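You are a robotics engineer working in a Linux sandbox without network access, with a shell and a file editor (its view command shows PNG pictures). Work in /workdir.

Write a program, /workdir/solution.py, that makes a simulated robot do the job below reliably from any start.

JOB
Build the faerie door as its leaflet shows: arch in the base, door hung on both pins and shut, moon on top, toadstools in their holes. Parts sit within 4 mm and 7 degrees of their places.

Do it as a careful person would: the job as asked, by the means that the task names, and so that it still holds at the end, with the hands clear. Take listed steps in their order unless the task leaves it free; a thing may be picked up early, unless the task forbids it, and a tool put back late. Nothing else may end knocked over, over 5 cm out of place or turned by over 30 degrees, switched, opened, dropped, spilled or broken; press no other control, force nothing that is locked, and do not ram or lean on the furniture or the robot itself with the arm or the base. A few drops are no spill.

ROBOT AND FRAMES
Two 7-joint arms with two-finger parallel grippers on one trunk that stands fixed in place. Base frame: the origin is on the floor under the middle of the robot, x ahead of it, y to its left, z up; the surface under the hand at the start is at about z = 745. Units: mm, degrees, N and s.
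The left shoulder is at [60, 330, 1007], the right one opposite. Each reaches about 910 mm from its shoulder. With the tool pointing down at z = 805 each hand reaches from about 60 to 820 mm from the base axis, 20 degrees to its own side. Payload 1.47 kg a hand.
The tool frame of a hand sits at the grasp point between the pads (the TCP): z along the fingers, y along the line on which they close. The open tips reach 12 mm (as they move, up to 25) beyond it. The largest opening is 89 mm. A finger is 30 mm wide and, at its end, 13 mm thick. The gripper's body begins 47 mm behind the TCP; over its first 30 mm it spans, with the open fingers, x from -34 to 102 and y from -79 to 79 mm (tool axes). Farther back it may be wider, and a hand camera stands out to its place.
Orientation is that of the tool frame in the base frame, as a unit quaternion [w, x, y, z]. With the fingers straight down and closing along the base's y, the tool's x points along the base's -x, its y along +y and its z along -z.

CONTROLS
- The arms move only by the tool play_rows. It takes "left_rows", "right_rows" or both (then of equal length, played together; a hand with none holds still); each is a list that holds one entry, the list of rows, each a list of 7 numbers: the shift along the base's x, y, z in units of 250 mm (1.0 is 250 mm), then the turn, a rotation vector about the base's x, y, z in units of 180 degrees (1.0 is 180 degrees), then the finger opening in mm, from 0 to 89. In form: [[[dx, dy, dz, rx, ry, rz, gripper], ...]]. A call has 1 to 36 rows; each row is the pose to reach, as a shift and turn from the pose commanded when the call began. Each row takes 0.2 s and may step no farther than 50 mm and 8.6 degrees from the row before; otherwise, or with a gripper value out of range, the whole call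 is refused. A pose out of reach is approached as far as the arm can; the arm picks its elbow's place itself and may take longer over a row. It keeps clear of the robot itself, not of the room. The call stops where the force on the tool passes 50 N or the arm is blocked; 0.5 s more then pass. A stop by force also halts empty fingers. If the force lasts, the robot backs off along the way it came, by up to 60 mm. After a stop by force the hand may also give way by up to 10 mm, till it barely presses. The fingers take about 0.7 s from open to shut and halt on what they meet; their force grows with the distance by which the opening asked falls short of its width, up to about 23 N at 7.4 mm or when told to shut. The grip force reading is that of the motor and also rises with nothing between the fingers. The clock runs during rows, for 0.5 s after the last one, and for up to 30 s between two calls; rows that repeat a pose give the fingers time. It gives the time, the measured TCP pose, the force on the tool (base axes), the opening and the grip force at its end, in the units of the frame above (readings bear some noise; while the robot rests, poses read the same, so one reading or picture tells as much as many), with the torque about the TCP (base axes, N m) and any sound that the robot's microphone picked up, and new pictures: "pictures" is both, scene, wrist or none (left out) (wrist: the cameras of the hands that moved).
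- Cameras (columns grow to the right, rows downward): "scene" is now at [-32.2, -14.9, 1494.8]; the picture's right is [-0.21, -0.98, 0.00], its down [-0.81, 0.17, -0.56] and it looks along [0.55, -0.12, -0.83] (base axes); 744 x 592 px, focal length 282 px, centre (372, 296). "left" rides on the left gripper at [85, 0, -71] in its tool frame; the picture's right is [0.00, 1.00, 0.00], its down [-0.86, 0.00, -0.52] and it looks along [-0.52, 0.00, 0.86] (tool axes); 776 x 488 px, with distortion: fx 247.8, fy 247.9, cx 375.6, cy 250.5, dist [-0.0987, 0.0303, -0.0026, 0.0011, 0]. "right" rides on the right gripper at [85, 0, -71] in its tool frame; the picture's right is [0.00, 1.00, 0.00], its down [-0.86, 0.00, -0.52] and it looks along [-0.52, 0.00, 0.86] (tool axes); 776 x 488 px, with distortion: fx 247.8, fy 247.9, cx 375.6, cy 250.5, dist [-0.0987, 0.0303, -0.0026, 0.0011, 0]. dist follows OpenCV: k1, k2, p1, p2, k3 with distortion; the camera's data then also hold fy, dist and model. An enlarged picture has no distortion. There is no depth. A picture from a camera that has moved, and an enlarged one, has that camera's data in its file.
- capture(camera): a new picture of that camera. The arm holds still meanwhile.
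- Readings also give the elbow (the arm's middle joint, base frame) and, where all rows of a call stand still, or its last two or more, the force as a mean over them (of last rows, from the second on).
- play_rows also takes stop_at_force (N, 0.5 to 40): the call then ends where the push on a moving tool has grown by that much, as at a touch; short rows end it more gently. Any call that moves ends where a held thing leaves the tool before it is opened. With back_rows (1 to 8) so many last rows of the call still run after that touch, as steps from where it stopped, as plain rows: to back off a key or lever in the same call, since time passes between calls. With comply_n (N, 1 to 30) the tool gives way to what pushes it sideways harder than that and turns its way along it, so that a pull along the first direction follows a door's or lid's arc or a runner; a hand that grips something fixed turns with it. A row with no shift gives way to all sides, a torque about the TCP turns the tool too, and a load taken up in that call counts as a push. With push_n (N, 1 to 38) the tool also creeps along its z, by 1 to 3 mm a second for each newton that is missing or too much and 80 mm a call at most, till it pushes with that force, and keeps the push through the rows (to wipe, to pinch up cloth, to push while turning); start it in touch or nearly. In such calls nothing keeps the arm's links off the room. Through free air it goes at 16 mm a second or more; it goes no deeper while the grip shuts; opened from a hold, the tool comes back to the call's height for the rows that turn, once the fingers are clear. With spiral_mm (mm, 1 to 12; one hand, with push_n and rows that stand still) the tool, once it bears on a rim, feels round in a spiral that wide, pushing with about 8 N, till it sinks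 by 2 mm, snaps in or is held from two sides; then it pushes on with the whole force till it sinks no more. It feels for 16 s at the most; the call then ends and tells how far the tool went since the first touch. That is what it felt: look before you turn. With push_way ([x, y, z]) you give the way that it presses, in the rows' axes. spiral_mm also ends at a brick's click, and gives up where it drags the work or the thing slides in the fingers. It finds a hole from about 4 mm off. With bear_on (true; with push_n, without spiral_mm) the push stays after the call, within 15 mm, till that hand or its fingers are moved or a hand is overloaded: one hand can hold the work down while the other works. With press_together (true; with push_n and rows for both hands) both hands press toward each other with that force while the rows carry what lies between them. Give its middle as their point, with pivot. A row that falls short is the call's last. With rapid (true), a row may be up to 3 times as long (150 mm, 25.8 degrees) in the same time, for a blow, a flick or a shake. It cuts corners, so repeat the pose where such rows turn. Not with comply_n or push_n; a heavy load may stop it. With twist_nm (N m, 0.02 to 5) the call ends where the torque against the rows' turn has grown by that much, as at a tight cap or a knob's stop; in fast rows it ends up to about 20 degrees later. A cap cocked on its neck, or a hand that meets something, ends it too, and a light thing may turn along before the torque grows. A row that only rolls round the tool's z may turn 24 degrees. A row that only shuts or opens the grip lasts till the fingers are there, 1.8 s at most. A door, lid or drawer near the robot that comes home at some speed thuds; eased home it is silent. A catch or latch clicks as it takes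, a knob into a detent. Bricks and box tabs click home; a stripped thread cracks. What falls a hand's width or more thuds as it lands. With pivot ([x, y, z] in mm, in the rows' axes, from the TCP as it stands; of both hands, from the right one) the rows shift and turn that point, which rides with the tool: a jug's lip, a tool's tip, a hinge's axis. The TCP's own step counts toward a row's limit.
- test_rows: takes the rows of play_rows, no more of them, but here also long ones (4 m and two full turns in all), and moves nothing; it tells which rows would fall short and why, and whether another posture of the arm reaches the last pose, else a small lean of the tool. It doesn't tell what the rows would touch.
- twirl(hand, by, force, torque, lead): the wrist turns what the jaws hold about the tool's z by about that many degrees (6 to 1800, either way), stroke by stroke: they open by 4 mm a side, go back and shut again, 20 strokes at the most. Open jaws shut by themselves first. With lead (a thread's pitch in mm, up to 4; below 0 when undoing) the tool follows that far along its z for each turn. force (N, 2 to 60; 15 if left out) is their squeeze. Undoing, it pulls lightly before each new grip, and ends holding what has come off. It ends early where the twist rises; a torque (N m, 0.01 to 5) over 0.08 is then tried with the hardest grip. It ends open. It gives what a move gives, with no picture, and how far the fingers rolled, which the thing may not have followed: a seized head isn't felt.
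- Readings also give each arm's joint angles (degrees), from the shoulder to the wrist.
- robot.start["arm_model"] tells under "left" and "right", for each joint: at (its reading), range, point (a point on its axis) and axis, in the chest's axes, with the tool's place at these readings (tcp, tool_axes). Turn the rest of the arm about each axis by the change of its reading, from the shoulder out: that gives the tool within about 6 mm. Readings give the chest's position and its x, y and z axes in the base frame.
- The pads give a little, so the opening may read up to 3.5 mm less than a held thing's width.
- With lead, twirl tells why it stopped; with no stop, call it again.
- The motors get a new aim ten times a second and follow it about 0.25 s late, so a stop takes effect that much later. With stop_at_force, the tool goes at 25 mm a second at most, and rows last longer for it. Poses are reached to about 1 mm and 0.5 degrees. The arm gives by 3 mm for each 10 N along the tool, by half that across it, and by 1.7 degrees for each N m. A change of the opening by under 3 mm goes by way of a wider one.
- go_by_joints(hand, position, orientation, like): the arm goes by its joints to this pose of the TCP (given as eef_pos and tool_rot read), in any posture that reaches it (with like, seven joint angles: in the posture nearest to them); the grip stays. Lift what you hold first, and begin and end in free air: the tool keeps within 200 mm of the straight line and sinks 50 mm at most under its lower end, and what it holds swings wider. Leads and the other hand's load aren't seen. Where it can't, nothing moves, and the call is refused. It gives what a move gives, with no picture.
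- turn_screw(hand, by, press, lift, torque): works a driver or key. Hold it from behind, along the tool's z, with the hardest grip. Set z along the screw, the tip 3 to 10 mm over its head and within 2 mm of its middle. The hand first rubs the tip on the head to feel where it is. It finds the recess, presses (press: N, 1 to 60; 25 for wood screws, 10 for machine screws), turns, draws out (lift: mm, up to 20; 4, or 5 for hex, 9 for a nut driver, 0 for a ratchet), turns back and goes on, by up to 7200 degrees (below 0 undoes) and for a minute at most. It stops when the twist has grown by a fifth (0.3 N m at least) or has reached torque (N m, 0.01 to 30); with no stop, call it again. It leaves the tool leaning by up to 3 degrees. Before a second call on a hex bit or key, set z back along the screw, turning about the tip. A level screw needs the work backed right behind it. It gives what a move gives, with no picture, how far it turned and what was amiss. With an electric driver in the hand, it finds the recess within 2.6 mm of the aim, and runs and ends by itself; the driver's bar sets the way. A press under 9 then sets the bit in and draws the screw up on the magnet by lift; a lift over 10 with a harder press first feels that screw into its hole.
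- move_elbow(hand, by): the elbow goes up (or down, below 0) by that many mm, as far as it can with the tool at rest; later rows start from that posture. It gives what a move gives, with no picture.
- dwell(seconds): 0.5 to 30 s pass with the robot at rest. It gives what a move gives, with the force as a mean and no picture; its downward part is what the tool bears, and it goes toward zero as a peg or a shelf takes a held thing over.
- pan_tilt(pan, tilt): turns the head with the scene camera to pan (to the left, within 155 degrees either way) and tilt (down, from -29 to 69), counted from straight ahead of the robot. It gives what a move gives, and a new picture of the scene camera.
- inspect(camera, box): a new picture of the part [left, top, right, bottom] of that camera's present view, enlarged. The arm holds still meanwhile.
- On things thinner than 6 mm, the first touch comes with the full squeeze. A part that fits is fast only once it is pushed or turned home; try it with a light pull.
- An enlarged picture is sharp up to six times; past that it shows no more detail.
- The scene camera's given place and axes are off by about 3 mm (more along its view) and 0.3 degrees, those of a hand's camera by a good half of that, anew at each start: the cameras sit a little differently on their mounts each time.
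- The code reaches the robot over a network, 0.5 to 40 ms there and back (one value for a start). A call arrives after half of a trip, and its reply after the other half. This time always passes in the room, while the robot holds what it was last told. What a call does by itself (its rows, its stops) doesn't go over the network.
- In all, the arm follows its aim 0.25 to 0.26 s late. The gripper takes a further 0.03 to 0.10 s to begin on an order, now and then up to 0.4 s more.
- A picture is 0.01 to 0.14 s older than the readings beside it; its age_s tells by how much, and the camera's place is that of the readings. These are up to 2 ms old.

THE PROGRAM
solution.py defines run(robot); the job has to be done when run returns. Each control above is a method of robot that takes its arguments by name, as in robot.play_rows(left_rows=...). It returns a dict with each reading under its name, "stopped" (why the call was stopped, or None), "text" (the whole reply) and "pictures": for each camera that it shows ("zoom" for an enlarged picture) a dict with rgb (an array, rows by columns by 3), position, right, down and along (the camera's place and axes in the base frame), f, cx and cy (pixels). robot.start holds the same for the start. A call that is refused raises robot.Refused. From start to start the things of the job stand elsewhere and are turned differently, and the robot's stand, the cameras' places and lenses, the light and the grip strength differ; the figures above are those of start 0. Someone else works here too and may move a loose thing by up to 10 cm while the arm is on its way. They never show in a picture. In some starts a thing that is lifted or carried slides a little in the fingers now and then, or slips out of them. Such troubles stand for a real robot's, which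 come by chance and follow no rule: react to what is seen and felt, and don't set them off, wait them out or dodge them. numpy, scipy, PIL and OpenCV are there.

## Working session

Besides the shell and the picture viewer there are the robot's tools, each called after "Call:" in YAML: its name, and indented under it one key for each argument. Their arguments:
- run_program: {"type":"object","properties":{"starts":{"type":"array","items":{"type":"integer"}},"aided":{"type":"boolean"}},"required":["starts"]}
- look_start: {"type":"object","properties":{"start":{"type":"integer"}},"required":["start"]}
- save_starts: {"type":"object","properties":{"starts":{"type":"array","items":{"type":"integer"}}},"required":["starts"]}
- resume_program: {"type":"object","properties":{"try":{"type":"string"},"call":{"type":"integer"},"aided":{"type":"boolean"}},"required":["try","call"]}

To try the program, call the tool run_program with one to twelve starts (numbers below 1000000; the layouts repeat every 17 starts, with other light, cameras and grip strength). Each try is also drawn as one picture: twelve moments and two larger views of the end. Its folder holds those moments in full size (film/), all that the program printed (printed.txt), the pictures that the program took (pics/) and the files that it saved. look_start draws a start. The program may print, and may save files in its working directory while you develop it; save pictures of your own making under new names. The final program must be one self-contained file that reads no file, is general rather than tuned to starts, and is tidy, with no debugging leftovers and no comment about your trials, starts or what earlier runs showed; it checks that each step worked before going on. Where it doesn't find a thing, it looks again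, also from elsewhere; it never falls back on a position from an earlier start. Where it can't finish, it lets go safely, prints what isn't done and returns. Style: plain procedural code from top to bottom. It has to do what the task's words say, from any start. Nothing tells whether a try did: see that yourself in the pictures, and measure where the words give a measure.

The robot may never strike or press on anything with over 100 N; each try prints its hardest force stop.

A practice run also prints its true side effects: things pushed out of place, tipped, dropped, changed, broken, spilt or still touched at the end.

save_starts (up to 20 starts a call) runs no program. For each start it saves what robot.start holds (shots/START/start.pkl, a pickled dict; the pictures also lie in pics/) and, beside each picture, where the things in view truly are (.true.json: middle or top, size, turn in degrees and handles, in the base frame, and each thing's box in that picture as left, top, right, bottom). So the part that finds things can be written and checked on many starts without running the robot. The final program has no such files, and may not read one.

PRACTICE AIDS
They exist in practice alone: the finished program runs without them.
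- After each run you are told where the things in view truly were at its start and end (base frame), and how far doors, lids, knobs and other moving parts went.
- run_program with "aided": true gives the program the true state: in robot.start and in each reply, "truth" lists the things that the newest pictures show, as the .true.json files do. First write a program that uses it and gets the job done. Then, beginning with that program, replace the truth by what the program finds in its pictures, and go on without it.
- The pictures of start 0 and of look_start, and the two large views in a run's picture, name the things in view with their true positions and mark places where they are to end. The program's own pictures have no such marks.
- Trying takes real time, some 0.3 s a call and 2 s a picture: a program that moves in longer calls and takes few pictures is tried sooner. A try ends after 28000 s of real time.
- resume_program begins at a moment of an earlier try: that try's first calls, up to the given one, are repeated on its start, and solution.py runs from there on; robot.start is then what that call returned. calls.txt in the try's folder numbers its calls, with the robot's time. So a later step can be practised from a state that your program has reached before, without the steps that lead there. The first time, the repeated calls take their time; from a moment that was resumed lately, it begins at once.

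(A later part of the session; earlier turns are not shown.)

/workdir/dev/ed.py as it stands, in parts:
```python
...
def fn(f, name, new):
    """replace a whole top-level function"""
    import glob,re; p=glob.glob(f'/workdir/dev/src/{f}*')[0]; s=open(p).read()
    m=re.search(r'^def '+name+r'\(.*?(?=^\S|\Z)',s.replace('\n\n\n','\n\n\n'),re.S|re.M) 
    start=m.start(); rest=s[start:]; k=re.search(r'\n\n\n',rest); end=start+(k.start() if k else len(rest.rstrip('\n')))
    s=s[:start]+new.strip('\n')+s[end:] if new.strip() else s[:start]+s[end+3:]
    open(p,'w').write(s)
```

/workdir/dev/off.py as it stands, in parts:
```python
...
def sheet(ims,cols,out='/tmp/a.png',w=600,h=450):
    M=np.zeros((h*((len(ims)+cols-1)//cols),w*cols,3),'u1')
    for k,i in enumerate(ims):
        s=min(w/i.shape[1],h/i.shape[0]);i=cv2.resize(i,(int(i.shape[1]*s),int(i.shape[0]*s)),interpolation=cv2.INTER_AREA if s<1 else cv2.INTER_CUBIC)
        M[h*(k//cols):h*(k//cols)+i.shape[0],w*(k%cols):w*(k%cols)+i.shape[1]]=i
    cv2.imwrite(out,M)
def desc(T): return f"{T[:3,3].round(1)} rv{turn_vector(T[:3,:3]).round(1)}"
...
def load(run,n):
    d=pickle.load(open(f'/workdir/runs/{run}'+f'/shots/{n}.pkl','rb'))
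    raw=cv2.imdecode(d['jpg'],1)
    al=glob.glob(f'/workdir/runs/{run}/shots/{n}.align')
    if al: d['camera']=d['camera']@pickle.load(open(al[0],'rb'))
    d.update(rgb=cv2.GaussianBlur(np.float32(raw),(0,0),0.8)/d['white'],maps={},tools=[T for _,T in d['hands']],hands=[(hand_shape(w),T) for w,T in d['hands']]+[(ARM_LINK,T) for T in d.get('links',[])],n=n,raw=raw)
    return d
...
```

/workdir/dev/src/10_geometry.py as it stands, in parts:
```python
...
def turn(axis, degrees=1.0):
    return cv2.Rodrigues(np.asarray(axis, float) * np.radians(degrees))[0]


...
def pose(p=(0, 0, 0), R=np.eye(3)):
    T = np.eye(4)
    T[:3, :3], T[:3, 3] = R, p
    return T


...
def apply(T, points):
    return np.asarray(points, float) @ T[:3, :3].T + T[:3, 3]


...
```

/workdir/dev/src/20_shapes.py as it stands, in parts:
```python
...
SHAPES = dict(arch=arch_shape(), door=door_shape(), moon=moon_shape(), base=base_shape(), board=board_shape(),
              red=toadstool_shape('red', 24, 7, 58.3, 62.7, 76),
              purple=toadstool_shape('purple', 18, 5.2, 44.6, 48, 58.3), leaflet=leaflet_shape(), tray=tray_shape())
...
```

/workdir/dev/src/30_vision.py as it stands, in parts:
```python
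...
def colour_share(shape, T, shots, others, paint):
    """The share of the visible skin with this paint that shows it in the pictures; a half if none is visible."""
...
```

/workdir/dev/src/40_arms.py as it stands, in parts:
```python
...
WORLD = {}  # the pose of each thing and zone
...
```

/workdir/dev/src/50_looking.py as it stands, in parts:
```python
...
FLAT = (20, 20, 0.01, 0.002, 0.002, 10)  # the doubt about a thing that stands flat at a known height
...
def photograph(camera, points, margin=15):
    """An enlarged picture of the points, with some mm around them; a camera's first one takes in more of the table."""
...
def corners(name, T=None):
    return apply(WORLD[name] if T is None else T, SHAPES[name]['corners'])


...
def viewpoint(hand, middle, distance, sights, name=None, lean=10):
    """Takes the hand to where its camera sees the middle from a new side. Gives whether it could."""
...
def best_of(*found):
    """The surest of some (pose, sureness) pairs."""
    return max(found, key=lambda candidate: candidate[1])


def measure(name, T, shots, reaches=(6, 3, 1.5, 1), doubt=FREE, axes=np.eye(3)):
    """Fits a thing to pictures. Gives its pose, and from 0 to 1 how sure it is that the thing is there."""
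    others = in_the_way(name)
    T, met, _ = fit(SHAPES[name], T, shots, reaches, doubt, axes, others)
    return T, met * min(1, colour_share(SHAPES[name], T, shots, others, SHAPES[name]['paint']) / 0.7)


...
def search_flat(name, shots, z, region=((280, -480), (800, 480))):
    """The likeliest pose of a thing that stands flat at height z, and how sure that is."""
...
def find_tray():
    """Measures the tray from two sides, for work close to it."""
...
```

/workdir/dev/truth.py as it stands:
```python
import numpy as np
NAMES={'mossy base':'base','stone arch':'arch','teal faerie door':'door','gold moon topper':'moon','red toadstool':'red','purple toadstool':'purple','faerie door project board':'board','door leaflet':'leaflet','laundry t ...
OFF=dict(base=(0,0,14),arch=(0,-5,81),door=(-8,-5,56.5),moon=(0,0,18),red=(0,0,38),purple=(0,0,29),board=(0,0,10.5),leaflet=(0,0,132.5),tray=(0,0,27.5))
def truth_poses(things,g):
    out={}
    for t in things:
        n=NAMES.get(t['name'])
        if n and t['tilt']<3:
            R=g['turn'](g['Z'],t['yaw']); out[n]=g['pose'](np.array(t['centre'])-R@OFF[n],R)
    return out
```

```bash
cd /workdir && cat > /tmp/v.py <<'E'
exec(open('/workdir/dev/off.py').read())
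ims=[]
for n in (77,78,81,82,85,86):
    d=load('025_start47',n); ims.append(d['raw'][...,::-1].copy()); print(n,d['camera'][:3,3].round(),d['white'])
sheet(ims,3)
E
python3 /tmp/v.py
```

```text
77 [ 281. -453. 1066.] [157.15 153.88 150.33]
78 [ 618. -453. 1066.] [157.15 153.88 150.33]
81 [ 282. -454. 1066.] [157.15 153.88 150.33]
82 [ 618. -454. 1064.] [157.15 153.88 150.33]
85 [ 352. -189. 1066.] [157.15 153.88 150.33]
86 [ 618. -258. 1064.] [157.15 153.88 150.33]
```

View /tmp/a.png

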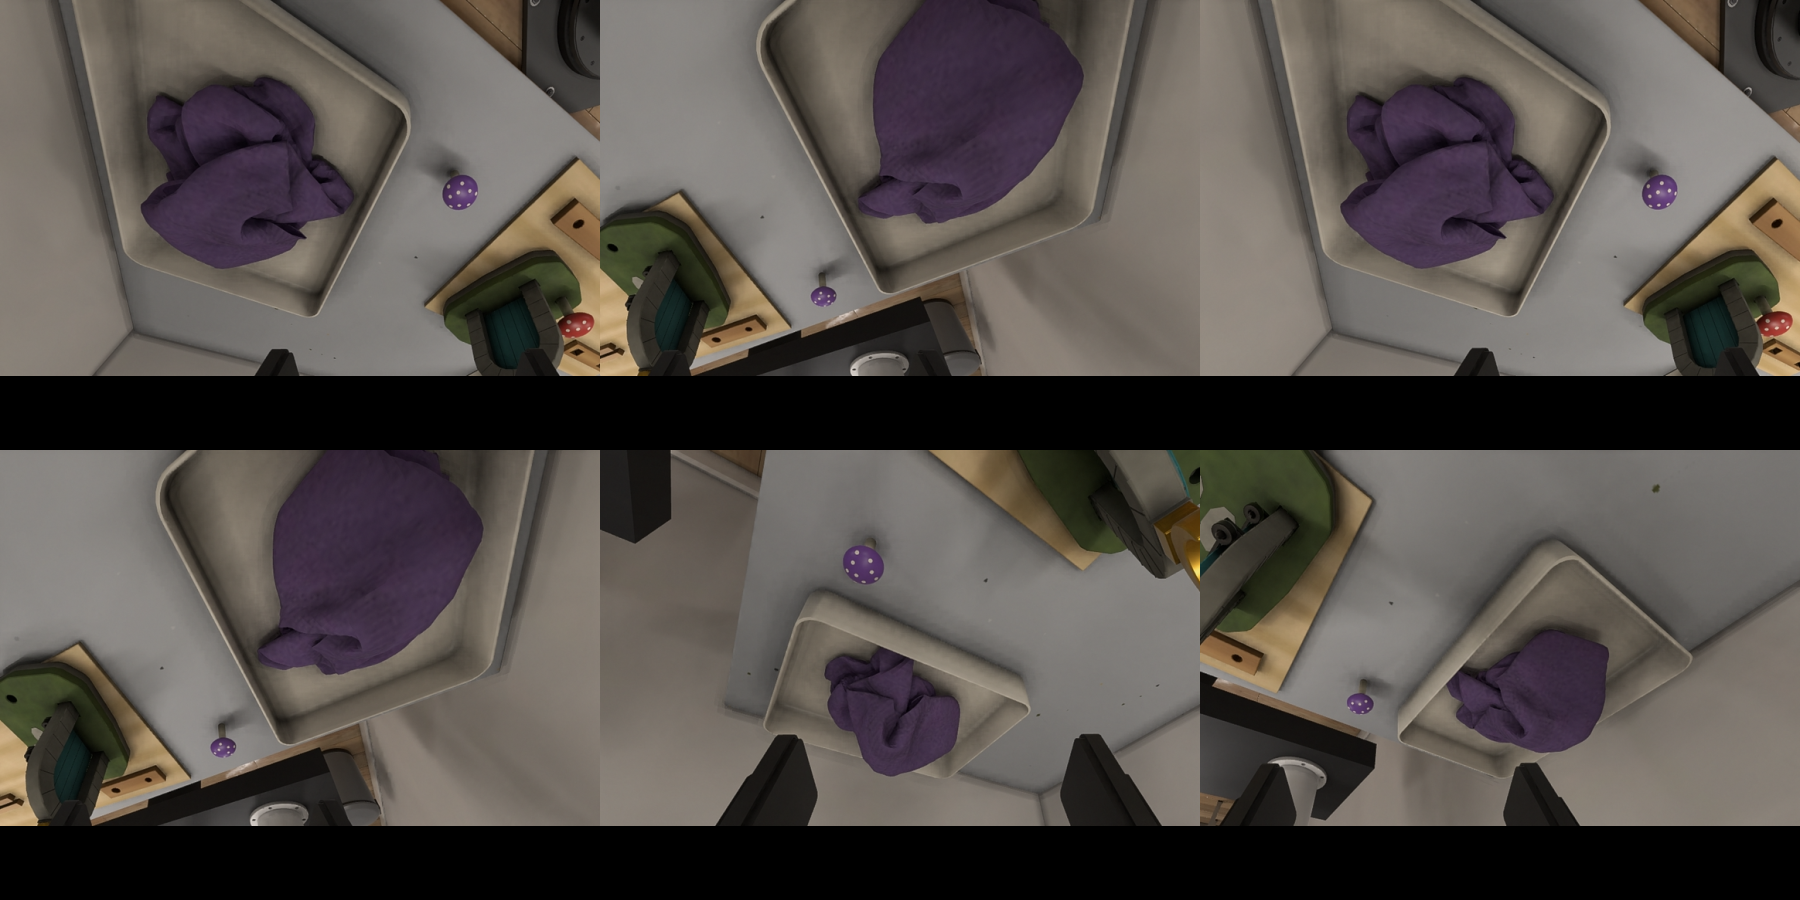

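```bash
cd /workdir && cat > /tmp/v.py <<'E'
import glob
exec(open('/workdir/dev/off.py').read())
exec(''.join(open(f).read() for f in sorted(glob.glob('/workdir/dev/src/[456]*.py'))))
WORLD.update(table=pose((440,-21,745)))
for pair in ((77,78),(81,82),(85,86),(77,78,85,86),(92,93)):
    shots=[load('025_start47',n) for n in pair]
    for k in range(3):
        T,s=search_flat('tray',shots,745,((350,-601),(530,-421)))
        print(pair,None if T is None else desc(T),round(s,2))
    T0=pose((477.5,-530,745),turn(Z,-90))
    T,s=measure('tray',T0,shots,(16,8,4,2),FLAT);print('  from truth',desc(T),s, colour_share(SHAPES['tray'],T,shots,[],SHAPES['tray']['paint']))
E
python3 /tmp/v.py; grep -l "search_flat tray" runs/01[89]*/log.txt runs/02*/log.txt | while read f; do echo $f; grep "search_flat tray" $f | cut -c1-130; done
```

```text
(77, 78) [ 476.7 -529.5  745. ] rv[  0.   0. -90.] 0.38
(77, 78) [ 476.7 -529.5  745. ] rv[  0.   0. -90.] 0.38
(77, 78) [ 487.7 -542.9  745. ] rv[ -0.   -0.  -99.4] 0.05
  from truth [ 476.7 -529.5  745. ] rv[  0.   0. -90.] 0.38237666133853726 0.6097839067332839
(81, 82) [ 481.3 -535.5  745. ] rv[ -0.   -0.  -93.8] 0.09
(81, 82) None 0
(81, 82) [ 490.5 -530.9  745. ] rv[  -0.    -0.  -102.1] 0.04
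  from truth [ 476.8 -529.3  745. ] rv[  0.   0. -90.] 0.38319913741677397 0.630015200880253
(85, 86) [ 477.7 -532.5  745. ] rv[ -0.    0.  -89.9] 0.33
(85, 86) [ 477.7 -532.6  745. ] rv[ -0.    0.  -89.9] 0.33
(85, 86) [ 477.7 -532.6  745. ] rv[ -0.    0.  -89.9] 0.33
  from truth [ 477.7 -532.5  745. ] rv[ -0.   -0.  -89.9] 0.32858037404115437 0.7140637391334315
(77, 78, 85, 86) [ 477.6 -529.4  745. ] rv[ -0.    0.  -89.9] 0.35
(77, 78, 85, 86) [ 477.7 -529.4  745. ] rv[ -0.    0.  -89.9] 0.35
(77, 78, 85, 86) [ 477.6 -529.4  745. ] rv[ -0.    0.  -89.9] 0.35
  from truth [ 477.7 -529.4  745. ] rv[  0.    0.  -89.9] 0.3456389835140743 0.6641923187420092
(92, 93) [ 477.2 -532.2  745. ] rv[  0.   -0.  -89.9] 0.27
(92, 93) [ 477.2 -528.8  745. ] rv[  0.   0. -90.] 0.36
(92, 93) [ 477.2 -531.9  745. ] rv[  0.    0.  -89.9] 0.28
  from truth [ 477.2 -532.2  745. ] rv[  0.    0.  -89.9] 0.27060654442287463 0.7115258818570097
runs/018_start21/log.txt
201  367s    search_flat tray -> [<476.2,-429.2,745.0 yaw-90.1 z(-0.000,0.000,1.00)>,0.50] (0.2s)
runs/018_start22/log.txt
120  259s    search_flat tray -> [<425.8,-528.8,745.0 yaw-90.4 z(-0.000,-0.000,1.00)>,0.36] (0.2s)
runs/019_start25/log.txt
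182  421s    search_flat tray -> [<476.5,-632.7,744.8 yaw-90.2 z(0.000,0.000,1.00)>,0.28] (0.2s)
runs/019_start28/log.txt
166  362s    search_flat tray -> [<427.0,-428.3,744.9 yaw-90.1 z(0.000,0.000,1.00)>,0.30] (0.2s)
runs/019_start29/log.txt
 53  136s    search_flat tray -> [<526.2,-582.7,745.0 yaw-90.2 z(-0.000,0.000,1.00)>,0.20] (0.2s)
runs/019_start30/log.txt
200  430s    search_flat tray -> [<474.3,-543.0,744.8 yaw-89.4 z(-0.000,-0.000,1.00)>,0.13] (0.2s)
runs/019_start33/log.txt
130  304s    search_flat tray -> [<428.3,-528.9,745.0 yaw-89.8 z(-0.000,0.000,1.00)>,0.41] (0.2s)
runs/019_start34/log.txt
 78  199s    search_flat tray -> [<427.2,-578.8,745.0 yaw-90.3 z(0.000,-0.000,1.00)>,0.31] (0.2s)
158  388s    search_flat tray -> [<427.8,-578.9,745.0 yaw-90.3 z(0.000,0.000,1.00)>,0.31] (0.3s)
runs/020_start35/log.txt
228  401s    search_flat tray -> [<427.1,-478.3,744.5 yaw-89.9 z(-0.000,0.000,1.00)>,0.41] (0.4s)
runs/020_start38/log.txt
169  322s    search_flat tray -> [<476.9,-428.5,746.4 yaw-89.9 z(-0.000,0.000,1.00)>,0.36] (0.2s)
184  347s    search_flat tray -> [<480.3,-429.2,746.4 yaw-89.8 z(0.000,-0.000,1.00)>,0.26] (0.2s)
runs/020_start39/log.txt
130  260s    search_flat tray -> [<426.6,-532.2,744.8 yaw-90.2 z(-0.000,0.000,1.00)>,0.24] (0.2s)
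runs/020_start42/log.txt
194  370s    search_flat tray -> [<478.7,-631.8,745.2 yaw-89.7 z(0.000,0.000,1.00)>,0.30] (0.2s)
runs/021_start17/log.txt
 77  141s    search_flat tray -> [<426.6,-578.8,745.0 yaw-90.3 z(0.000,-0.000,1.00)>,0.28] (0.2s)
191  300s    search_flat tray -> [<426.3,-579.0,745.0 yaw-90.2 z(-0.000,-0.000,1.00)>,0.26] (0.3s)
226  360s    search_flat tray -> [<427.9,-579.0,745.0 yaw-90.8 z(0.000,-0.000,1.00)>,0.20] (0.2s)
290  465s    search_flat tray -> [<426.2,-577.8,745.0 yaw-90.1 z(0.000,-0.000,1.00)>,0.28] (0.3s)
299  544s    search_flat tray -> [<426.8,-579.1,745.0 yaw-90.2 z(0.000,-0.000,1.00)>,0.24] (0.2s)
308  603s    search_flat tray -> [<426.8,-578.8,745.0 yaw-90.3 z(0.000,-0.000,1.00)>,0.27] (0.2s)
317  661s    search_flat tray -> [<426.7,-578.7,745.0 yaw-90.7 z(0.000,-0.000,1.00)>,0.22] (0.2s)
326  716s    search_flat tray -> [<426.9,-578.7,745.0 yaw-90.7 z(0.000,-0.000,1.00)>,0.19] (0.2s)
335  768s    search_flat tray -> [<426.9,-578.9,745.0 yaw-90.3 z(0.000,-0.000,1.00)>,0.30] (0.2s)
344  822s    search_flat tray -> [<427.5,-578.8,745.0 yaw-90.7 z(0.000,-0.000,1.00)>,0.19] (0.2s)
353  876s    search_flat tray -> [<426.8,-579.4,745.0 yaw-90.2 z(0.000,-0.000,1.00)>,0.26] (0.2s)
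362  928s    search_flat tray -> [<427.3,-578.8,745.0 yaw-90.6 z(0.000,-0.000,1.00)>,0.20] (0.2s)
371  980s    search_flat tray -> [<428.0,-580.0,745.0 yaw-91.3 z(0.000,-0.000,1.00)>,0.16] (0.2s)
380 1034s    search_flat tray -> [<427.7,-579.0,745.0 yaw-90.9 z(0.000,-0.000,1.00)>,0.17] (0.2s)
389 1089s    search_flat tray -> [<426.4,-578.9,745.0 yaw-90.4 z(0.000,-0.000,1.00)>,0.24] (0.2s)
398 1143s    search_flat tray -> [<427.3,-579.0,745.0 yaw-90.6 z(0.000,-0.000,1.00)>,0.22] (0.2s)
runs/021_start22/log.txt
123  204s    search_flat tray -> [<427.0,-529.6,745.0 yaw-90.0 z(-0.000,0.000,1.00)>,0.40] (0.2s)
152  256s    search_flat tray -> [<427.8,-528.0,745.0 yaw-90.0 z(0.000,-0.000,1.00)>,0.33] (0.2s)
160  286s    search_flat tray -> [<427.7,-528.5,745.0 yaw-90.0 z(0.000,0.000,1.00)>,0.37] (0.2s)
runs/021_start28/log.txt
240  341s    search_flat tray -> [<427.7,-428.0,745.0 yaw-90.1 z(0.000,-0.000,1.00)>,0.28] (0.3s)
270  385s    search_flat tray -> [<426.7,-429.2,745.0 yaw-90.1 z(-0.000,0.000,1.00)>,0.29] (0.2s)
runs/024_start29/log.txt
 57  117s    search_flat tray -> [<525.9,-582.6,745.0 yaw-90.2 z(0.000,0.000,1.00)>,0.23] (0.2s)
runs/025_start45/log.txt
157  358s    search_flat tray -> [<426.5,-428.3,745.2 yaw-90.5 z(0.000,-0.000,1.00)>,0.32] (0.2s)
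runs/025_start47/log.txt
198  456s    search_flat tray -> [None,0] (0.2s)
207  554s    search_flat tray -> [<481.8,-535.5,745.0 yaw-94.3 z(-0.000,0.000,1.00)>,0.09] (0.2s)
215  634s    search_flat tray -> [<477.7,-532.5,745.0 yaw-89.9 z(0.000,0.000,1.00)>,0.33] (0.2s)
230  666s    search_flat tray -> [<477.2,-528.6,745.0 yaw-89.9 z(-0.000,-0.000,1.00)>,0.35] (0.2s)
runs/025_start50/log.txt
133  311s    search_flat tray -> [<428.2,-527.6,744.8 yaw-90.3 z(0.000,0.000,1.00)>,0.46] (0.2s)
runs/025_start51/log.txt
 77  217s    search_flat tray -> [<426.8,-577.7,745.0 yaw-90.1 z(0.000,0.000,1.00)>,0.39] (0.2s)
153  384s    search_flat tray -> [<426.8,-577.7,745.0 yaw-90.0 z(0.000,0.000,1.00)>,0.33] (0.3s)
```

```bash
cd /workdir && cat > /tmp/e.py <<'E'
exec(open('/workdir/dev/ed.py').read())
fn('50','find_tray','''def find_tray():
    """Measures the tray, for work close to it; while in doubt, it adds pictures from other sides."""
    x, y, z = WORLD['tray'][:3, 3]
    rim, sights, shots, found = apply(WORLD['tray'], (-115, 0, 55)), [], [], [(WORLD['tray'], 0.12)]
    while len(found) < 4 and best_of(*found)[1] < 0.2:
        shots += [photograph('right', corners('tray'), 70) for _ in range(2) if viewpoint('right', rim, 330, sights)]
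        found.append(search_flat('tray', shots, z, ((x - 90, y - 130), (x + 90, y + 50))) if shots else (None, 0))
    WORLD['tray'] = best_of(*found)[0]
''')
E
cat dev/ed.py; python3 /tmp/e.py; grep -n -A12 "def find_tray" dev/src/50_looking.py; cat dev/mk.sh; dev/mk.sh; cat dev/judge.py
```

```text
def sub(f, *pairs):
    p=f'/workdir/dev/src/{f}'; import glob; p=glob.glob(p+'*')[0]; s=open(p).read()
    for a,b in zip(pairs[::2],pairs[1::2]):
        assert s.count(a)==1,(f,s.count(a),a[:80]); s=s.replace(a,b)
    open(p,'w').write(s)
def fn(f, name, new):
    """replace a whole top-level function"""
    import glob,re; p=glob.glob(f'/workdir/dev/src/{f}*')[0]; s=open(p).read()
    m=re.search(r'^def '+name+r'\(.*?(?=^\S|\Z)',s.replace('\n\n\n','\n\n\n'),re.S|re.M) 
    start=m.start(); rest=s[start:]; k=re.search(r'\n\n\n',rest); end=start+(k.start() if k else len(rest.rstrip('\n')))
    s=s[:start]+new.strip('\n')+s[end:] if new.strip() else s[:start]+s[end+3:]
    open(p,'w').write(s)
320:def find_tray():
321-    """Measures the tray, for work close to it; while in doubt, it adds pictures from other sides."""
322-    x, y, z = WORLD['tray'][:3, 3]
323-    rim, sights, shots, found = apply(WORLD['tray'], (-115, 0, 55)), [], [], [(WORLD['tray'], 0.12)]
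324-    while len(found) < 4 and best_of(*found)[1] < 0.2:
325-        shots += [photograph('right', corners('tray'), 70) for _ in range(2) if viewpoint('right', rim, 330, sights)]
326-        found.append(search_flat('tray', shots, z, ((x - 90, y - 130), (x + 90, y + 50))) if shots else (None, 0))
327-    WORLD['tray'] = best_of(*found)[0]
328-
329-
330-def survey():
331-    """Looks over the whole table from a safe height."""
332-    for hand in HANDS:
#!/bin/bash
cd /workdir
if [ "$1" = final ]; then cat dev/src/[1-7]*.py > solution.py; else cat dev/src/[1-9]*.py "$@" > solution.py; fi
python3 -m py_compile solution.py && wc -l solution.py
1926 solution.py
"""each input line: start, base x y yaw, arch x y z yaw, door x y z yaw, moon x y z yaw, red x y z, purple x y z"""
import sys,numpy as np
P=dict(arch=(0,25.7,848),door=(-7.9,14.65,842),moon=(0,32,938),red=(68,-26,805),purple=(-73.9,-28,796))
for l in sys.stdin:
    v=[float(w) for w in l.split()]
    if not v: continue
    s,bx,by,a=v[:4];v=v[4:];c,si=np.cos(np.radians(a)),np.sin(np.radians(a));out=[];ok=True
    for n,(x,y,z) in P.items():
        p,v=v[:3],v[3:];d=np.linalg.norm(np.array(p)-(bx+c*x-si*y,by+si*x+c*y,z));t=0
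        if n in('arch','door','moon'):
            m=180 if n=='moon' else 360;t=(v[0]-a+m/2)%m-m/2;v=v[1:]
        out.append(f'{n} {d:.1f}mm {t:+.0f}d');ok&=d<4 and abs(t)<7
    print(int(s),'OK ' if ok else 'BAD',' | '.join(out))
```

Call:
run_program:
  starts: [55,56,57,58,59,60,61,62,63,64]

```text
start 55: the program ran to its end; ended at 547 s after 233 calls; force stops 0; side effects: none; picture: runs/026_start55/film.png
truly, at the start (base frame, mm): mossy base middle [560.0, -49.0, 768.0], turned -9.0 degrees; stone arch middle [531.0, 184.0, 835.0], turned -90.0 degrees; teal faerie door middle [423.0, 192.0, 810.0], turned -90.0 degrees; gold moon topper middle [463.0, 115.0, 772.0], turned -39.0 degrees; red toadstool middle [462.0, -211.0, 783.0], turned -55.0 degrees; purple toadstool middle [292.0, -29.0, 774.0], turned -140.0 degrees; faerie door project board middle [468.0, 54.0, 755.0], turned -90.0 degrees; purple t-shirt middle [481.0, -438.0, 783.0]; laundry tray middle [477.0, -430.0, 772.0], turned -90.0 degrees
truly, at the end (base frame, mm): mossy base middle [560.0, -49.0, 768.0], turned -9.0 degrees; stone arch middle [564.0, -25.0, 848.0], turned -9.0 degrees; teal faerie door middle [555.0, -35.0, 842.0], turned -8.0 degrees; gold moon topper middle [565.0, -19.0, 938.0], turned -9.0 degrees; red toadstool middle [623.0, -86.0, 805.0], turned 155.0 degrees; purple toadstool middle [483.0, -66.0, 796.0], turned -136.0 degrees; folded green t-shirt middle [457.0, 505.0, 776.0], turned -89.0 degrees; purple t-shirt middle [481.0, -438.0, 783.0]; folded green t-shirt middle [467.0, 510.0, 755.0], turned -91.0 degrees; laundry tray middle [477.0, -430.0, 772.0], turned -90.0 degrees
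red: the red is not where it was
The faerie door is built.
calls 233 pics 93 clock 547.2 real 459

start 56: the program ran to its end; ended at 539 s after 237 calls; force stops 0; side effects: none; picture: runs/026_start56/film.png
truly, at the start (base frame, mm): mossy base middle [509.0, -199.0, 768.0], turned -44.0 degrees; stone arch middle [489.0, 83.0, 835.0], turned -90.0 degrees; teal faerie door middle [380.0, 91.0, 810.0], turned -90.0 degrees; gold moon topper middle [338.0, -303.0, 752.0], turned -138.0 degrees; red toadstool middle [261.0, 58.0, 783.0], turned -77.0 degrees; purple toadstool middle [442.0, -33.0, 783.0], turned -170.0 degrees; faerie door project board middle [424.0, -47.0, 755.0], turned -90.0 degrees; purple t-shirt middle [431.0, -538.0, 783.0]; door leaflet middle [693.0, 227.0, 878.0], turned -88.0 degrees; laundry tray middle [427.0, -530.0, 772.0], turned -90.0 degrees; folded green t-shirt middle [407.0, 405.0, 776.0], turned -89.0 degrees; folded green t-shirt middle [417.0, 410.0, 755.0], turned -91.0 degrees
truly, at the end (base frame, mm): mossy base middle [509.0, -199.0, 768.0], turned -44.0 degrees; stone arch middle [526.0, -182.0, 848.0], turned -44.0 degrees; teal faerie door middle [513.0, -184.0, 842.0], turned -44.0 degrees; gold moon topper middle [531.0, -178.0, 938.0], turned -45.0 degrees; red toadstool middle [539.0, -266.0, 805.0], turned -77.0 degrees; purple toadstool middle [436.0, -169.0, 796.0], turned -171.0 degrees; folded green t-shirt middle [407.0, 405.0, 776.0], turned -89.0 degrees; folded green t-shirt middle [417.0, 410.0, 755.0], turned -91.0 degrees; purple t-shirt middle [431.0, -538.0, 783.0]
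The faerie door is built.
calls 237 pics 92 clock 539.4 real 450

start 57: the program ran to its end; ended at 652 s after 287 calls; force stops 0; side effects: none; picture: runs/026_start57/film.png
truly, at the start (base frame, mm): mossy base middle [626.0, -206.0, 768.0], turned -68.0 degrees; stone arch middle [580.0, 40.0, 835.0], turned -90.0 degrees; teal faerie door middle [472.0, 48.0, 810.0], turned -90.0 degrees; gold moon topper middle [341.0, -272.0, 760.0], turned -156.0 degrees; red toadstool middle [379.0, -313.0, 766.0], turned -175.0 degrees; purple toadstool middle [338.0, -204.0, 774.0], turned 13.0 degrees; faerie door project board middle [517.0, -90.0, 755.0], turned -90.0 degrees; purple t-shirt middle [531.0, -588.0, 783.0]; laundry tray middle [527.0, -580.0, 772.0], turned -90.0 degrees; folded green t-shirt middle [507.0, 356.0, 776.0], turned -89.0 degrees; folded green t-shirt middle [517.0, 360.0, 755.0], turned -91.0 degrees
truly, at the end (base frame, mm): mossy base middle [626.0, -206.0, 768.0], turned -68.0 degrees; stone arch middle [649.0, -196.0, 848.0], turned -68.0 degrees; teal faerie door middle [636.0, -193.0, 842.0], turned -67.0 degrees; gold moon topper middle [655.0, -194.0, 938.0], turned -68.0 degrees; red toadstool middle [627.0, -279.0, 805.0], turned 168.0 degrees; purple toadstool middle [572.0, -149.0, 796.0], turned 63.0 degrees; folded green t-shirt middle [507.0, 356.0, 776.0], turned -89.0 degrees; folded green t-shirt middle [517.0, 360.0, 755.0], turned -91.0 degrees; sign letter a middle [387.0, 547.0, 751.0], turned -70.0 degrees
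moon: the moon has slid too far in the fingers
The faerie door is built.
calls 287 pics 107 clock 651.8 real 572

start 58: the program ran to its end; ended at 513 s after 233 calls; force stops 0; side effects: none; picture: runs/026_start58/film.png
truly, at the start (base frame, mm): mossy base middle [614.0, -78.0, 768.0], turned 91.0 degrees; stone arch middle [580.0, 140.0, 835.0], turned -90.0 degrees; teal faerie door middle [472.0, 148.0, 810.0], turned -90.0 degrees; gold moon topper middle [346.0, 112.0, 763.0], turned -75.0 degrees; red toadstool middle [479.0, 57.0, 792.0], turned 71.0 degrees; purple toadstool middle [378.0, -123.0, 783.0], turned -103.0 degrees; folded green t-shirt middle [507.0, 456.0, 776.0], turned -89.0 degrees; faerie door project board middle [517.0, 10.0, 755.0], turned -90.0 degrees; folded green t-shirt middle [517.0, 460.0, 755.0], turned -91.0 degrees; purple t-shirt middle [531.0, -488.0, 783.0]; door leaflet middle [822.0, 100.0, 878.0], turned -91.0 degrees; laundry tray middle [527.0, -480.0, 772.0], turned -90.0 degrees
truly, at the end (base frame, mm): mossy base middle [614.0, -78.0, 768.0], turned 91.0 degrees; stone arch middle [589.0, -78.0, 848.0], turned 91.0 degrees; teal faerie door middle [600.0, -86.0, 842.0], turned 91.0 degrees; gold moon topper middle [583.0, -78.0, 938.0], turned -89.0 degrees; red toadstool middle [639.0, -9.0, 805.0], turned 69.0 degrees; purple toadstool middle [644.0, -151.0, 796.0], turned -101.0 degrees; folded green t-shirt middle [507.0, 456.0, 776.0], turned -89.0 degrees; folded green t-shirt middle [517.0, 460.0, 755.0], turned -91.0 degrees; purple t-shirt middle [531.0, -488.0, 783.0]
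The faerie door is built.
calls 233 pics 89 clock 513.0 real 424

start 59: the program ran to its end; ended at 588 s after 271 calls; force stops 0; side effects: none; picture: runs/026_start59/film.png
truly, at the start (base frame, mm): mossy base middle [490.0, -262.0, 768.0], turned -97.0 degrees; stone arch middle [521.0, 8.0, 835.0], turned -90.0 degrees; teal faerie door middle [413.0, 15.0, 810.0], turned -90.0 degrees; gold moon topper middle [633.0, -165.0, 763.0], turned 58.0 degrees; red toadstool middle [638.0, -81.0, 783.0], turned 9.0 degrees; purple toadstool middle [373.0, -399.0, 774.0], turned -138.0 degrees; faerie door project board middle [459.0, -123.0, 755.0], turned -90.0 degrees; folded green t-shirt middle [457.0, 305.0, 776.0], turned -89.0 degrees; door leaflet middle [786.0, 111.0, 878.0], turned -91.0 degrees; folded green t-shirt middle [467.0, 310.0, 755.0], turned -91.0 degrees; purple t-shirt middle [481.0, -638.0, 783.0]; laundry tray middle [477.0, -630.0, 772.0], turned -90.0 degrees
truly, at the end (base frame, mm): mossy base middle [490.0, -262.0, 768.0], turned -97.0 degrees; stone arch middle [514.0, -266.0, 848.0], turned -97.0 degrees; teal faerie door middle [505.0, -256.0, 842.0], turned -97.0 degrees; gold moon topper middle [521.0, -267.0, 938.0], turned 83.0 degrees; red toadstool middle [455.0, -326.0, 805.0], turned 8.0 degrees; purple toadstool middle [471.0, -185.0, 796.0], turned -86.0 degrees; folded green t-shirt middle [457.0, 305.0, 776.0], turned -89.0 degrees; folded green t-shirt middle [467.0, 310.0, 755.0], turned -91.0 degrees; half moon middle [422.0, 503.0, 751.0], turned -65.0 degrees; sign letter a middle [337.0, 497.0, 751.0], turned -70.0 degrees
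The faerie door is built.
calls 271 pics 104 clock 587.8 real 506

start 60: the program ran to its end; ended at 508 s after 216 calls; force stops 0; side effects: none; picture: runs/026_start60/film.png
truly, at the start (base frame, mm): mossy base middle [633.0, -77.0, 768.0], turned -22.0 degrees; stone arch middle [582.0, 199.0, 835.0], turned -90.0 degrees; teal faerie door middle [473.0, 207.0, 810.0], turned -90.0 degrees; gold moon topper middle [343.0, 49.0, 763.0], turned 48.0 degrees; red toadstool middle [444.0, 106.0, 792.0], turned 72.0 degrees; purple toadstool middle [353.0, -148.0, 774.0], turned -32.0 degrees; faerie door project board middle [519.0, 69.0, 755.0], turned -90.0 degrees; folded green t-shirt middle [507.0, 506.0, 776.0], turned -89.0 degrees; folded green t-shirt middle [517.0, 510.0, 755.0], turned -91.0 degrees; door leaflet middle [807.0, 267.0, 878.0], turned -96.0 degrees
truly, at the end (base frame, mm): mossy base middle [633.0, -77.0, 768.0], turned -22.0 degrees; stone arch middle [643.0, -54.0, 848.0], turned -22.0 degrees; teal faerie door middle [632.0, -60.0, 842.0], turned -22.0 degrees; gold moon topper middle [646.0, -47.0, 938.0], turned -22.0 degrees; red toadstool middle [687.0, -127.0, 805.0], turned 78.0 degrees; purple toadstool middle [554.0, -77.0, 796.0], turned -31.0 degrees; folded green t-shirt middle [507.0, 506.0, 776.0], turned -89.0 degrees; purple t-shirt middle [531.0, -438.0, 783.0]; folded green t-shirt middle [517.0, 510.0, 755.0], turned -91.0 degrees
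The faerie door is built.
calls 216 pics 81 clock 508.1 real 423

start 61: the program ran to its end; ended at 495 s after 214 calls; force stops 0; side effects: none; picture: runs/026_start61/film.png
truly, at the start (base frame, mm): mossy base middle [571.0, -259.0, 768.0], turned -26.0 degrees; stone arch middle [530.0, 40.0, 835.0], turned -90.0 degrees; teal faerie door middle [422.0, 48.0, 810.0], turned -90.0 degrees; gold moon topper middle [442.0, -49.0, 772.0], turned 76.0 degrees; red toadstool middle [307.0, -134.0, 783.0], turned -164.0 degrees; purple toadstool middle [391.0, -312.0, 783.0], turned -21.0 degrees; faerie door project board middle [467.0, -90.0, 755.0], turned -90.0 degrees; door leaflet middle [779.0, 113.0, 878.0], turned -95.0 degrees; purple t-shirt middle [481.0, -588.0, 783.0]; folded green t-shirt middle [457.0, 355.0, 776.0], turned -89.0 degrees; laundry tray middle [477.0, -580.0, 772.0], turned -90.0 degrees; folded green t-shirt middle [467.0, 360.0, 755.0], turned -91.0 degrees
truly, at the end (base frame, mm): mossy base middle [571.0, -259.0, 768.0], turned -26.0 degrees; stone arch middle [582.0, -236.0, 848.0], turned -26.0 degrees; teal faerie door middle [571.0, -242.0, 842.0], turned -25.0 degrees; gold moon topper middle [585.0, -230.0, 938.0], turned 155.0 degrees; red toadstool middle [621.0, -312.0, 805.0], turned 100.0 degrees; purple toadstool middle [493.0, -252.0, 796.0], turned -25.0 degrees; folded green t-shirt middle [457.0, 355.0, 776.0], turned -89.0 degrees; folded green t-shirt middle [467.0, 360.0, 755.0], turned -91.0 degrees; half moon middle [422.0, 553.0, 751.0], turned -65.0 degrees; sign letter a middle [337.0, 547.0, 751.0], turned -70.0 degrees
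The faerie door is built.
calls 214 pics 81 clock 494.6 real 392

start 62: the program ran to its end; ended at 484 s after 218 calls; force stops 0; side effects: none; picture: runs/026_start62/film.png
truly, at the start (base frame, mm): mossy base middle [480.0, -65.0, 768.0], turned -134.0 degrees; stone arch middle [484.0, 213.0, 835.0], turned -92.0 degrees; teal faerie door middle [376.0, 225.0, 810.0], turned -92.0 degrees; gold moon topper middle [307.0, 163.0, 772.0], turned -128.0 degrees; red toadstool middle [322.0, -233.0, 783.0], turned 139.0 degrees; purple toadstool middle [408.0, 138.0, 783.0], turned 166.0 degrees; faerie door project board middle [416.0, 85.0, 755.0], turned -92.0 degrees; purple t-shirt middle [431.0, -438.0, 783.0]; laundry tray middle [427.0, -430.0, 772.0], turned -90.0 degrees; door leaflet middle [731.0, 200.0, 878.0], turned -89.0 degrees
truly, at the end (base frame, mm): mossy base middle [480.0, -65.0, 768.0], turned -134.0 degrees; stone arch middle [498.0, -82.0, 848.0], turned -134.0 degrees; teal faerie door middle [496.0, -69.0, 842.0], turned -133.0 degrees; gold moon topper middle [503.0, -86.0, 938.0], turned -133.0 degrees; red toadstool middle [413.0, -95.0, 805.0], turned 142.0 degrees; purple toadstool middle [511.0, 8.0, 796.0], turned 164.0 degrees; purple t-shirt middle [431.0, -438.0, 783.0]; folded green t-shirt middle [407.0, 505.0, 776.0], turned -89.0 degrees; laundry tray middle [427.0, -430.0, 772.0], turned -90.0 degrees; folded green t-shirt middle [417.0, 510.0, 755.0], turned -91.0 degrees
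The faerie door is built.
calls 218 pics 84 clock 484.5 real 390

start 63: the program ran to its end; ended at 509 s after 239 calls; force stops 0; side effects: none; picture: runs/026_start63/film.png
truly, at the start (base frame, mm): mossy base middle [506.0, -314.0, 768.0], turned -147.0 degrees; stone arch middle [594.0, 11.0, 835.0], turned -97.0 degrees; teal faerie door middle [487.0, 33.0, 810.0], turned -97.0 degrees; gold moon topper middle [496.0, -68.0, 772.0], turned -113.0 degrees; red toadstool middle [346.0, -216.0, 783.0], turned 123.0 degrees; purple toadstool middle [377.0, -92.0, 783.0], turned 131.0 degrees; faerie door project board middle [514.0, -110.0, 755.0], turned -97.0 degrees; purple t-shirt middle [531.0, -588.0, 783.0]; laundry tray middle [527.0, -580.0, 772.0], turned -90.0 degrees; door leaflet middle [843.0, 125.0, 878.0], turned -93.0 degrees
truly, at the end (base frame, mm): mossy base middle [506.0, -314.0, 768.0], turned -147.0 degrees; stone arch middle [520.0, -335.0, 848.0], turned -147.0 degrees; teal faerie door middle [520.0, -322.0, 842.0], turned -147.0 degrees; gold moon topper middle [523.0, -340.0, 938.0], turned -147.0 degrees; red toadstool middle [435.0, -329.0, 805.0], turned 151.0 degrees; purple toadstool middle [552.0, -249.0, 796.0], turned 131.0 degrees; folded green t-shirt middle [507.0, 355.0, 776.0], turned -89.0 degrees; folded green t-shirt middle [517.0, 359.0, 755.0], turned -91.0 degrees; sign letter a middle [387.0, 547.0, 751.0], turned -70.0 degrees
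The faerie door is built.
calls 239 pics 92 clock 509.4 real 422

start 64: the program ran to its end; ended at 624 s after 271 calls; force stops 0; side effects: none; picture: runs/026_start64/film.png
truly, at the start (base frame, mm): mossy base middle [481.0, -158.0, 768.0], turned 161.0 degrees; stone arch middle [513.0, 103.0, 835.0], turned -94.0 degrees; teal faerie door middle [405.0, 119.0, 810.0], turned -94.0 degrees; gold moon topper middle [620.0, 96.0, 763.0], turned -90.0 degrees; red toadstool middle [305.0, -9.0, 792.0], turned -121.0 degrees; purple toadstool middle [365.0, -344.0, 774.0], turned -115.0 degrees; faerie door project board middle [440.0, -22.0, 755.0], turned -94.0 degrees; purple t-shirt middle [481.0, -538.0, 783.0]; folded green t-shirt middle [457.0, 405.0, 776.0], turned -89.0 degrees; laundry tray middle [477.0, -530.0, 772.0], turned -90.0 degrees
truly, at the end (base frame, mm): mossy base middle [481.0, -158.0, 768.0], turned 161.0 degrees; stone arch middle [473.0, -182.0, 848.0], turned 161.0 degrees; teal faerie door middle [483.0, -174.0, 842.0], turned 162.0 degrees; gold moon topper middle [471.0, -188.0, 938.0], turned -19.0 degrees; red toadstool middle [425.0, -110.0, 805.0], turned -123.0 degrees; purple toadstool middle [560.0, -155.0, 796.0], turned -121.0 degrees; folded green t-shirt middle [457.0, 405.0, 776.0], turned -89.0 degrees; folded green t-shirt middle [467.0, 410.0, 755.0], turned -91.0 degrees
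moon: the moon left the fingers
The faerie door is built.
calls 271 pics 100 clock 623.8 real 520
```

```bash
cd /workdir && python3 dev/judge.py <<'E'
55 560 -49 -9 564 -25 848 -9 555 -35 842 -8 565 -19 938 -9 623 -86 805 483 -66 796
56 509 -199 -44 526 -182 848 -44 513 -184 842 -44 531 -178 938 -45 539 -266 805 436 -169 796
57 626 -206 -68 649 -196 848 -68 636 -193 842 -67 655 -194 938 -68 627 -279 805 572 -149 796
58 614 -78 91 589 -78 848 91 600 -86 842 91 583 -78 938 -89 639 -9 805 644 -151 796
59 490 -262 -97 514 -266 848 -97 505 -256 842 -97 521 -267 938 83 455 -326 805 471 -185 796
60 633 -77 -22 643 -54 848 -22 632 -60 842 -22 646 -47 938 -22 687 -127 805 554 -77 796
61 571 -259 -26 582 -236 848 -26 571 -242 842 -25 585 -230 938 155 621 -312 805 493 -252 796
62 480 -65 -134 498 -82 848 -134 496 -69 842 -133 503 -86 938 -133 413 -95 805 511 8 796
63 506 -314 -147 520 -335 848 -147 520 -322 842 -147 523 -340 938 -147 435 -329 805 552 -249 796
64 481 -158 161 473 -182 848 161 483 -174 842 162 471 -188 938 -19 425 -110 805 560 -155 796
E
python3 dev/stat.py 026; grep -H "HEARD" runs/026*/log.txt | cut -c1-150
```

```text
55 OK  arch 1.4mm +0d | door 1.8mm +1d | moon 1.6mm +0d | red 0.7mm +0d | purple 1.0mm +0d
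56 OK  arch 1.7mm +0d | door 1.1mm +0d | moon 2.0mm -1d | red 1.4mm +0d | purple 1.3mm +0d
57 OK  arch 0.9mm +0d | door 0.7mm +1d | moon 0.7mm +0d | red 0.4mm +0d | purple 1.1mm +0d
58 OK  arch 0.8mm +0d | door 0.5mm +0d | moon 1.1mm +0d | red 0.6mm +0d | purple 0.8mm +0d
59 OK  arch 1.7mm +0d | door 0.5mm +0d | moon 1.3mm +0d | red 1.0mm +0d | purple 0.3mm +0d
60 OK  arch 0.9mm +0d | door 1.0mm +0d | moon 1.1mm +0d | red 0.8mm +0d | purple 1.7mm +0d
61 OK  arch 0.3mm +0d | door 0.8mm +1d | moon 0.2mm +1d | red 0.3mm +0d | purple 0.7mm +0d
62 OK  arch 1.0mm +0d | door 0.5mm +1d | moon 1.2mm +1d | red 1.4mm +0d | purple 0.4mm +0d
63 OK  arch 0.6mm +0d | door 0.6mm +0d | moon 0.9mm +0d | red 0.3mm +0d | purple 1.5mm +0d
64 OK  arch 0.5mm +0d | door 0.8mm +1d | moon 0.5mm +0d | red 1.3mm +0d | purple 0.6mm +0d
026_start55 survey |arch:l(0,0,0) ok[3.3] |door:l(0,0,0) ok[2.9] shut_door |moon:l(2,0,180) ok[2.5] |red:r(0,0,0) !!the red is not where it was |red:l(0,-40,0) slid(3mm,0d) ok[2.2] |purple:r(0,0,180) ok[2.7] left[]
026_start56 survey |arch:r(0,0,0) ok[2.3] |door:r(0,0,0) ok[3.1] shut_door |moon:r(2,-70,0) MISS[10.9] ok[2.6] |red:r(0,0,0) ok[2.7] |purple:r(0,0,0) ok[7.6 2.4] left[]
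026_start57 survey |arch:r(0,0,0) ok[2.6] |door:r(0,0,0) slid(7mm,0d) ok[2.7] shut_door |red:r(1,-80,180) toboard ok[2.6] |moon:l(0,50,0) toboard slid(5mm,27d) !!the moon has slid too far in the fingers !!the moon has slid too far in the fingers put_down toboard slid(3mm,6d) ok[1.8] |moon:r(1,20,180) ok[2.2] |red:r(0,-40,180) ok[1.9] |purple:r(0,-10,180) ok[2.9] left[]
026_start58 survey |arch:l(0,0,0) ok[2.7] |door:r(0,0,0) ok[2.8] shut_door |moon:r(2,0,180) MISS[10.4] ok[2.5] |red:r(0,0,0) ok[2.6] |purple:r(0,0,180) ok[2.9] left[]
026_start59 survey |arch:r(0,0,0) ok[2.8] |door:r(0,0,0) ok[2.8] shut_door |moon:r(1,0,180) ok[2.5] |red:r(0,0,180) MISS[14.8] ok[2.4] |purple:r(0,-10,180) MISS[15.2] ok[15.7 S-13.1] left[red] left[]
026_start60 survey |arch:l(0,-20,0) ok[2.6] |door:l(0,0,0) ok[3.3] shut_door |moon:r(2,0,0) ok[1.8] |red:r(0,0,0) ok[2.5] |purple:r(0,0,180) ok[2.9] left[]
026_start61 survey |arch:r(0,0,0) ok[2.4] |door:r(0,0,0) ok[2.6] shut_door |moon:r(2,0,0) ok[2.3] |red:r(0,-10,0) ok[2.9] |purple:r(0,0,180) ok[2.5] left[]
026_start62 survey |arch:l(0,0,0) ok[2.4] |door:l(0,0,0) ok[3.8] shut_door |moon:r(2,0,180) ok[2.] |red:l(0,-10,180) ok[2.8] |purple:l(0,0,180) ok[2.7] left[]
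026_start63 survey |arch:r(0,0,0) ok[2.5] |door:r(0,0,0) ok[11.1 2.6] shut_door |moon:r(2,0,0) ok[2.2] |red:r(0,10,0) MISS[15.] ok[2.9] |purple:r(0,0,0) ok[2.7] left[]
026_start64 survey |arch:l(0,0,0) slid(6mm,2d) ok[2.3] |door:r(0,0,0) slid(3mm,1d) ok[3.] shut_door survey |moon:l(2,0,0) !!the moon left the fingers survey |moon:r(2,0,0) ok[2.4] |red:r(0,0,0) ok[2.3] |purple:r(0,-10,180) ok[2.5] left[]
```

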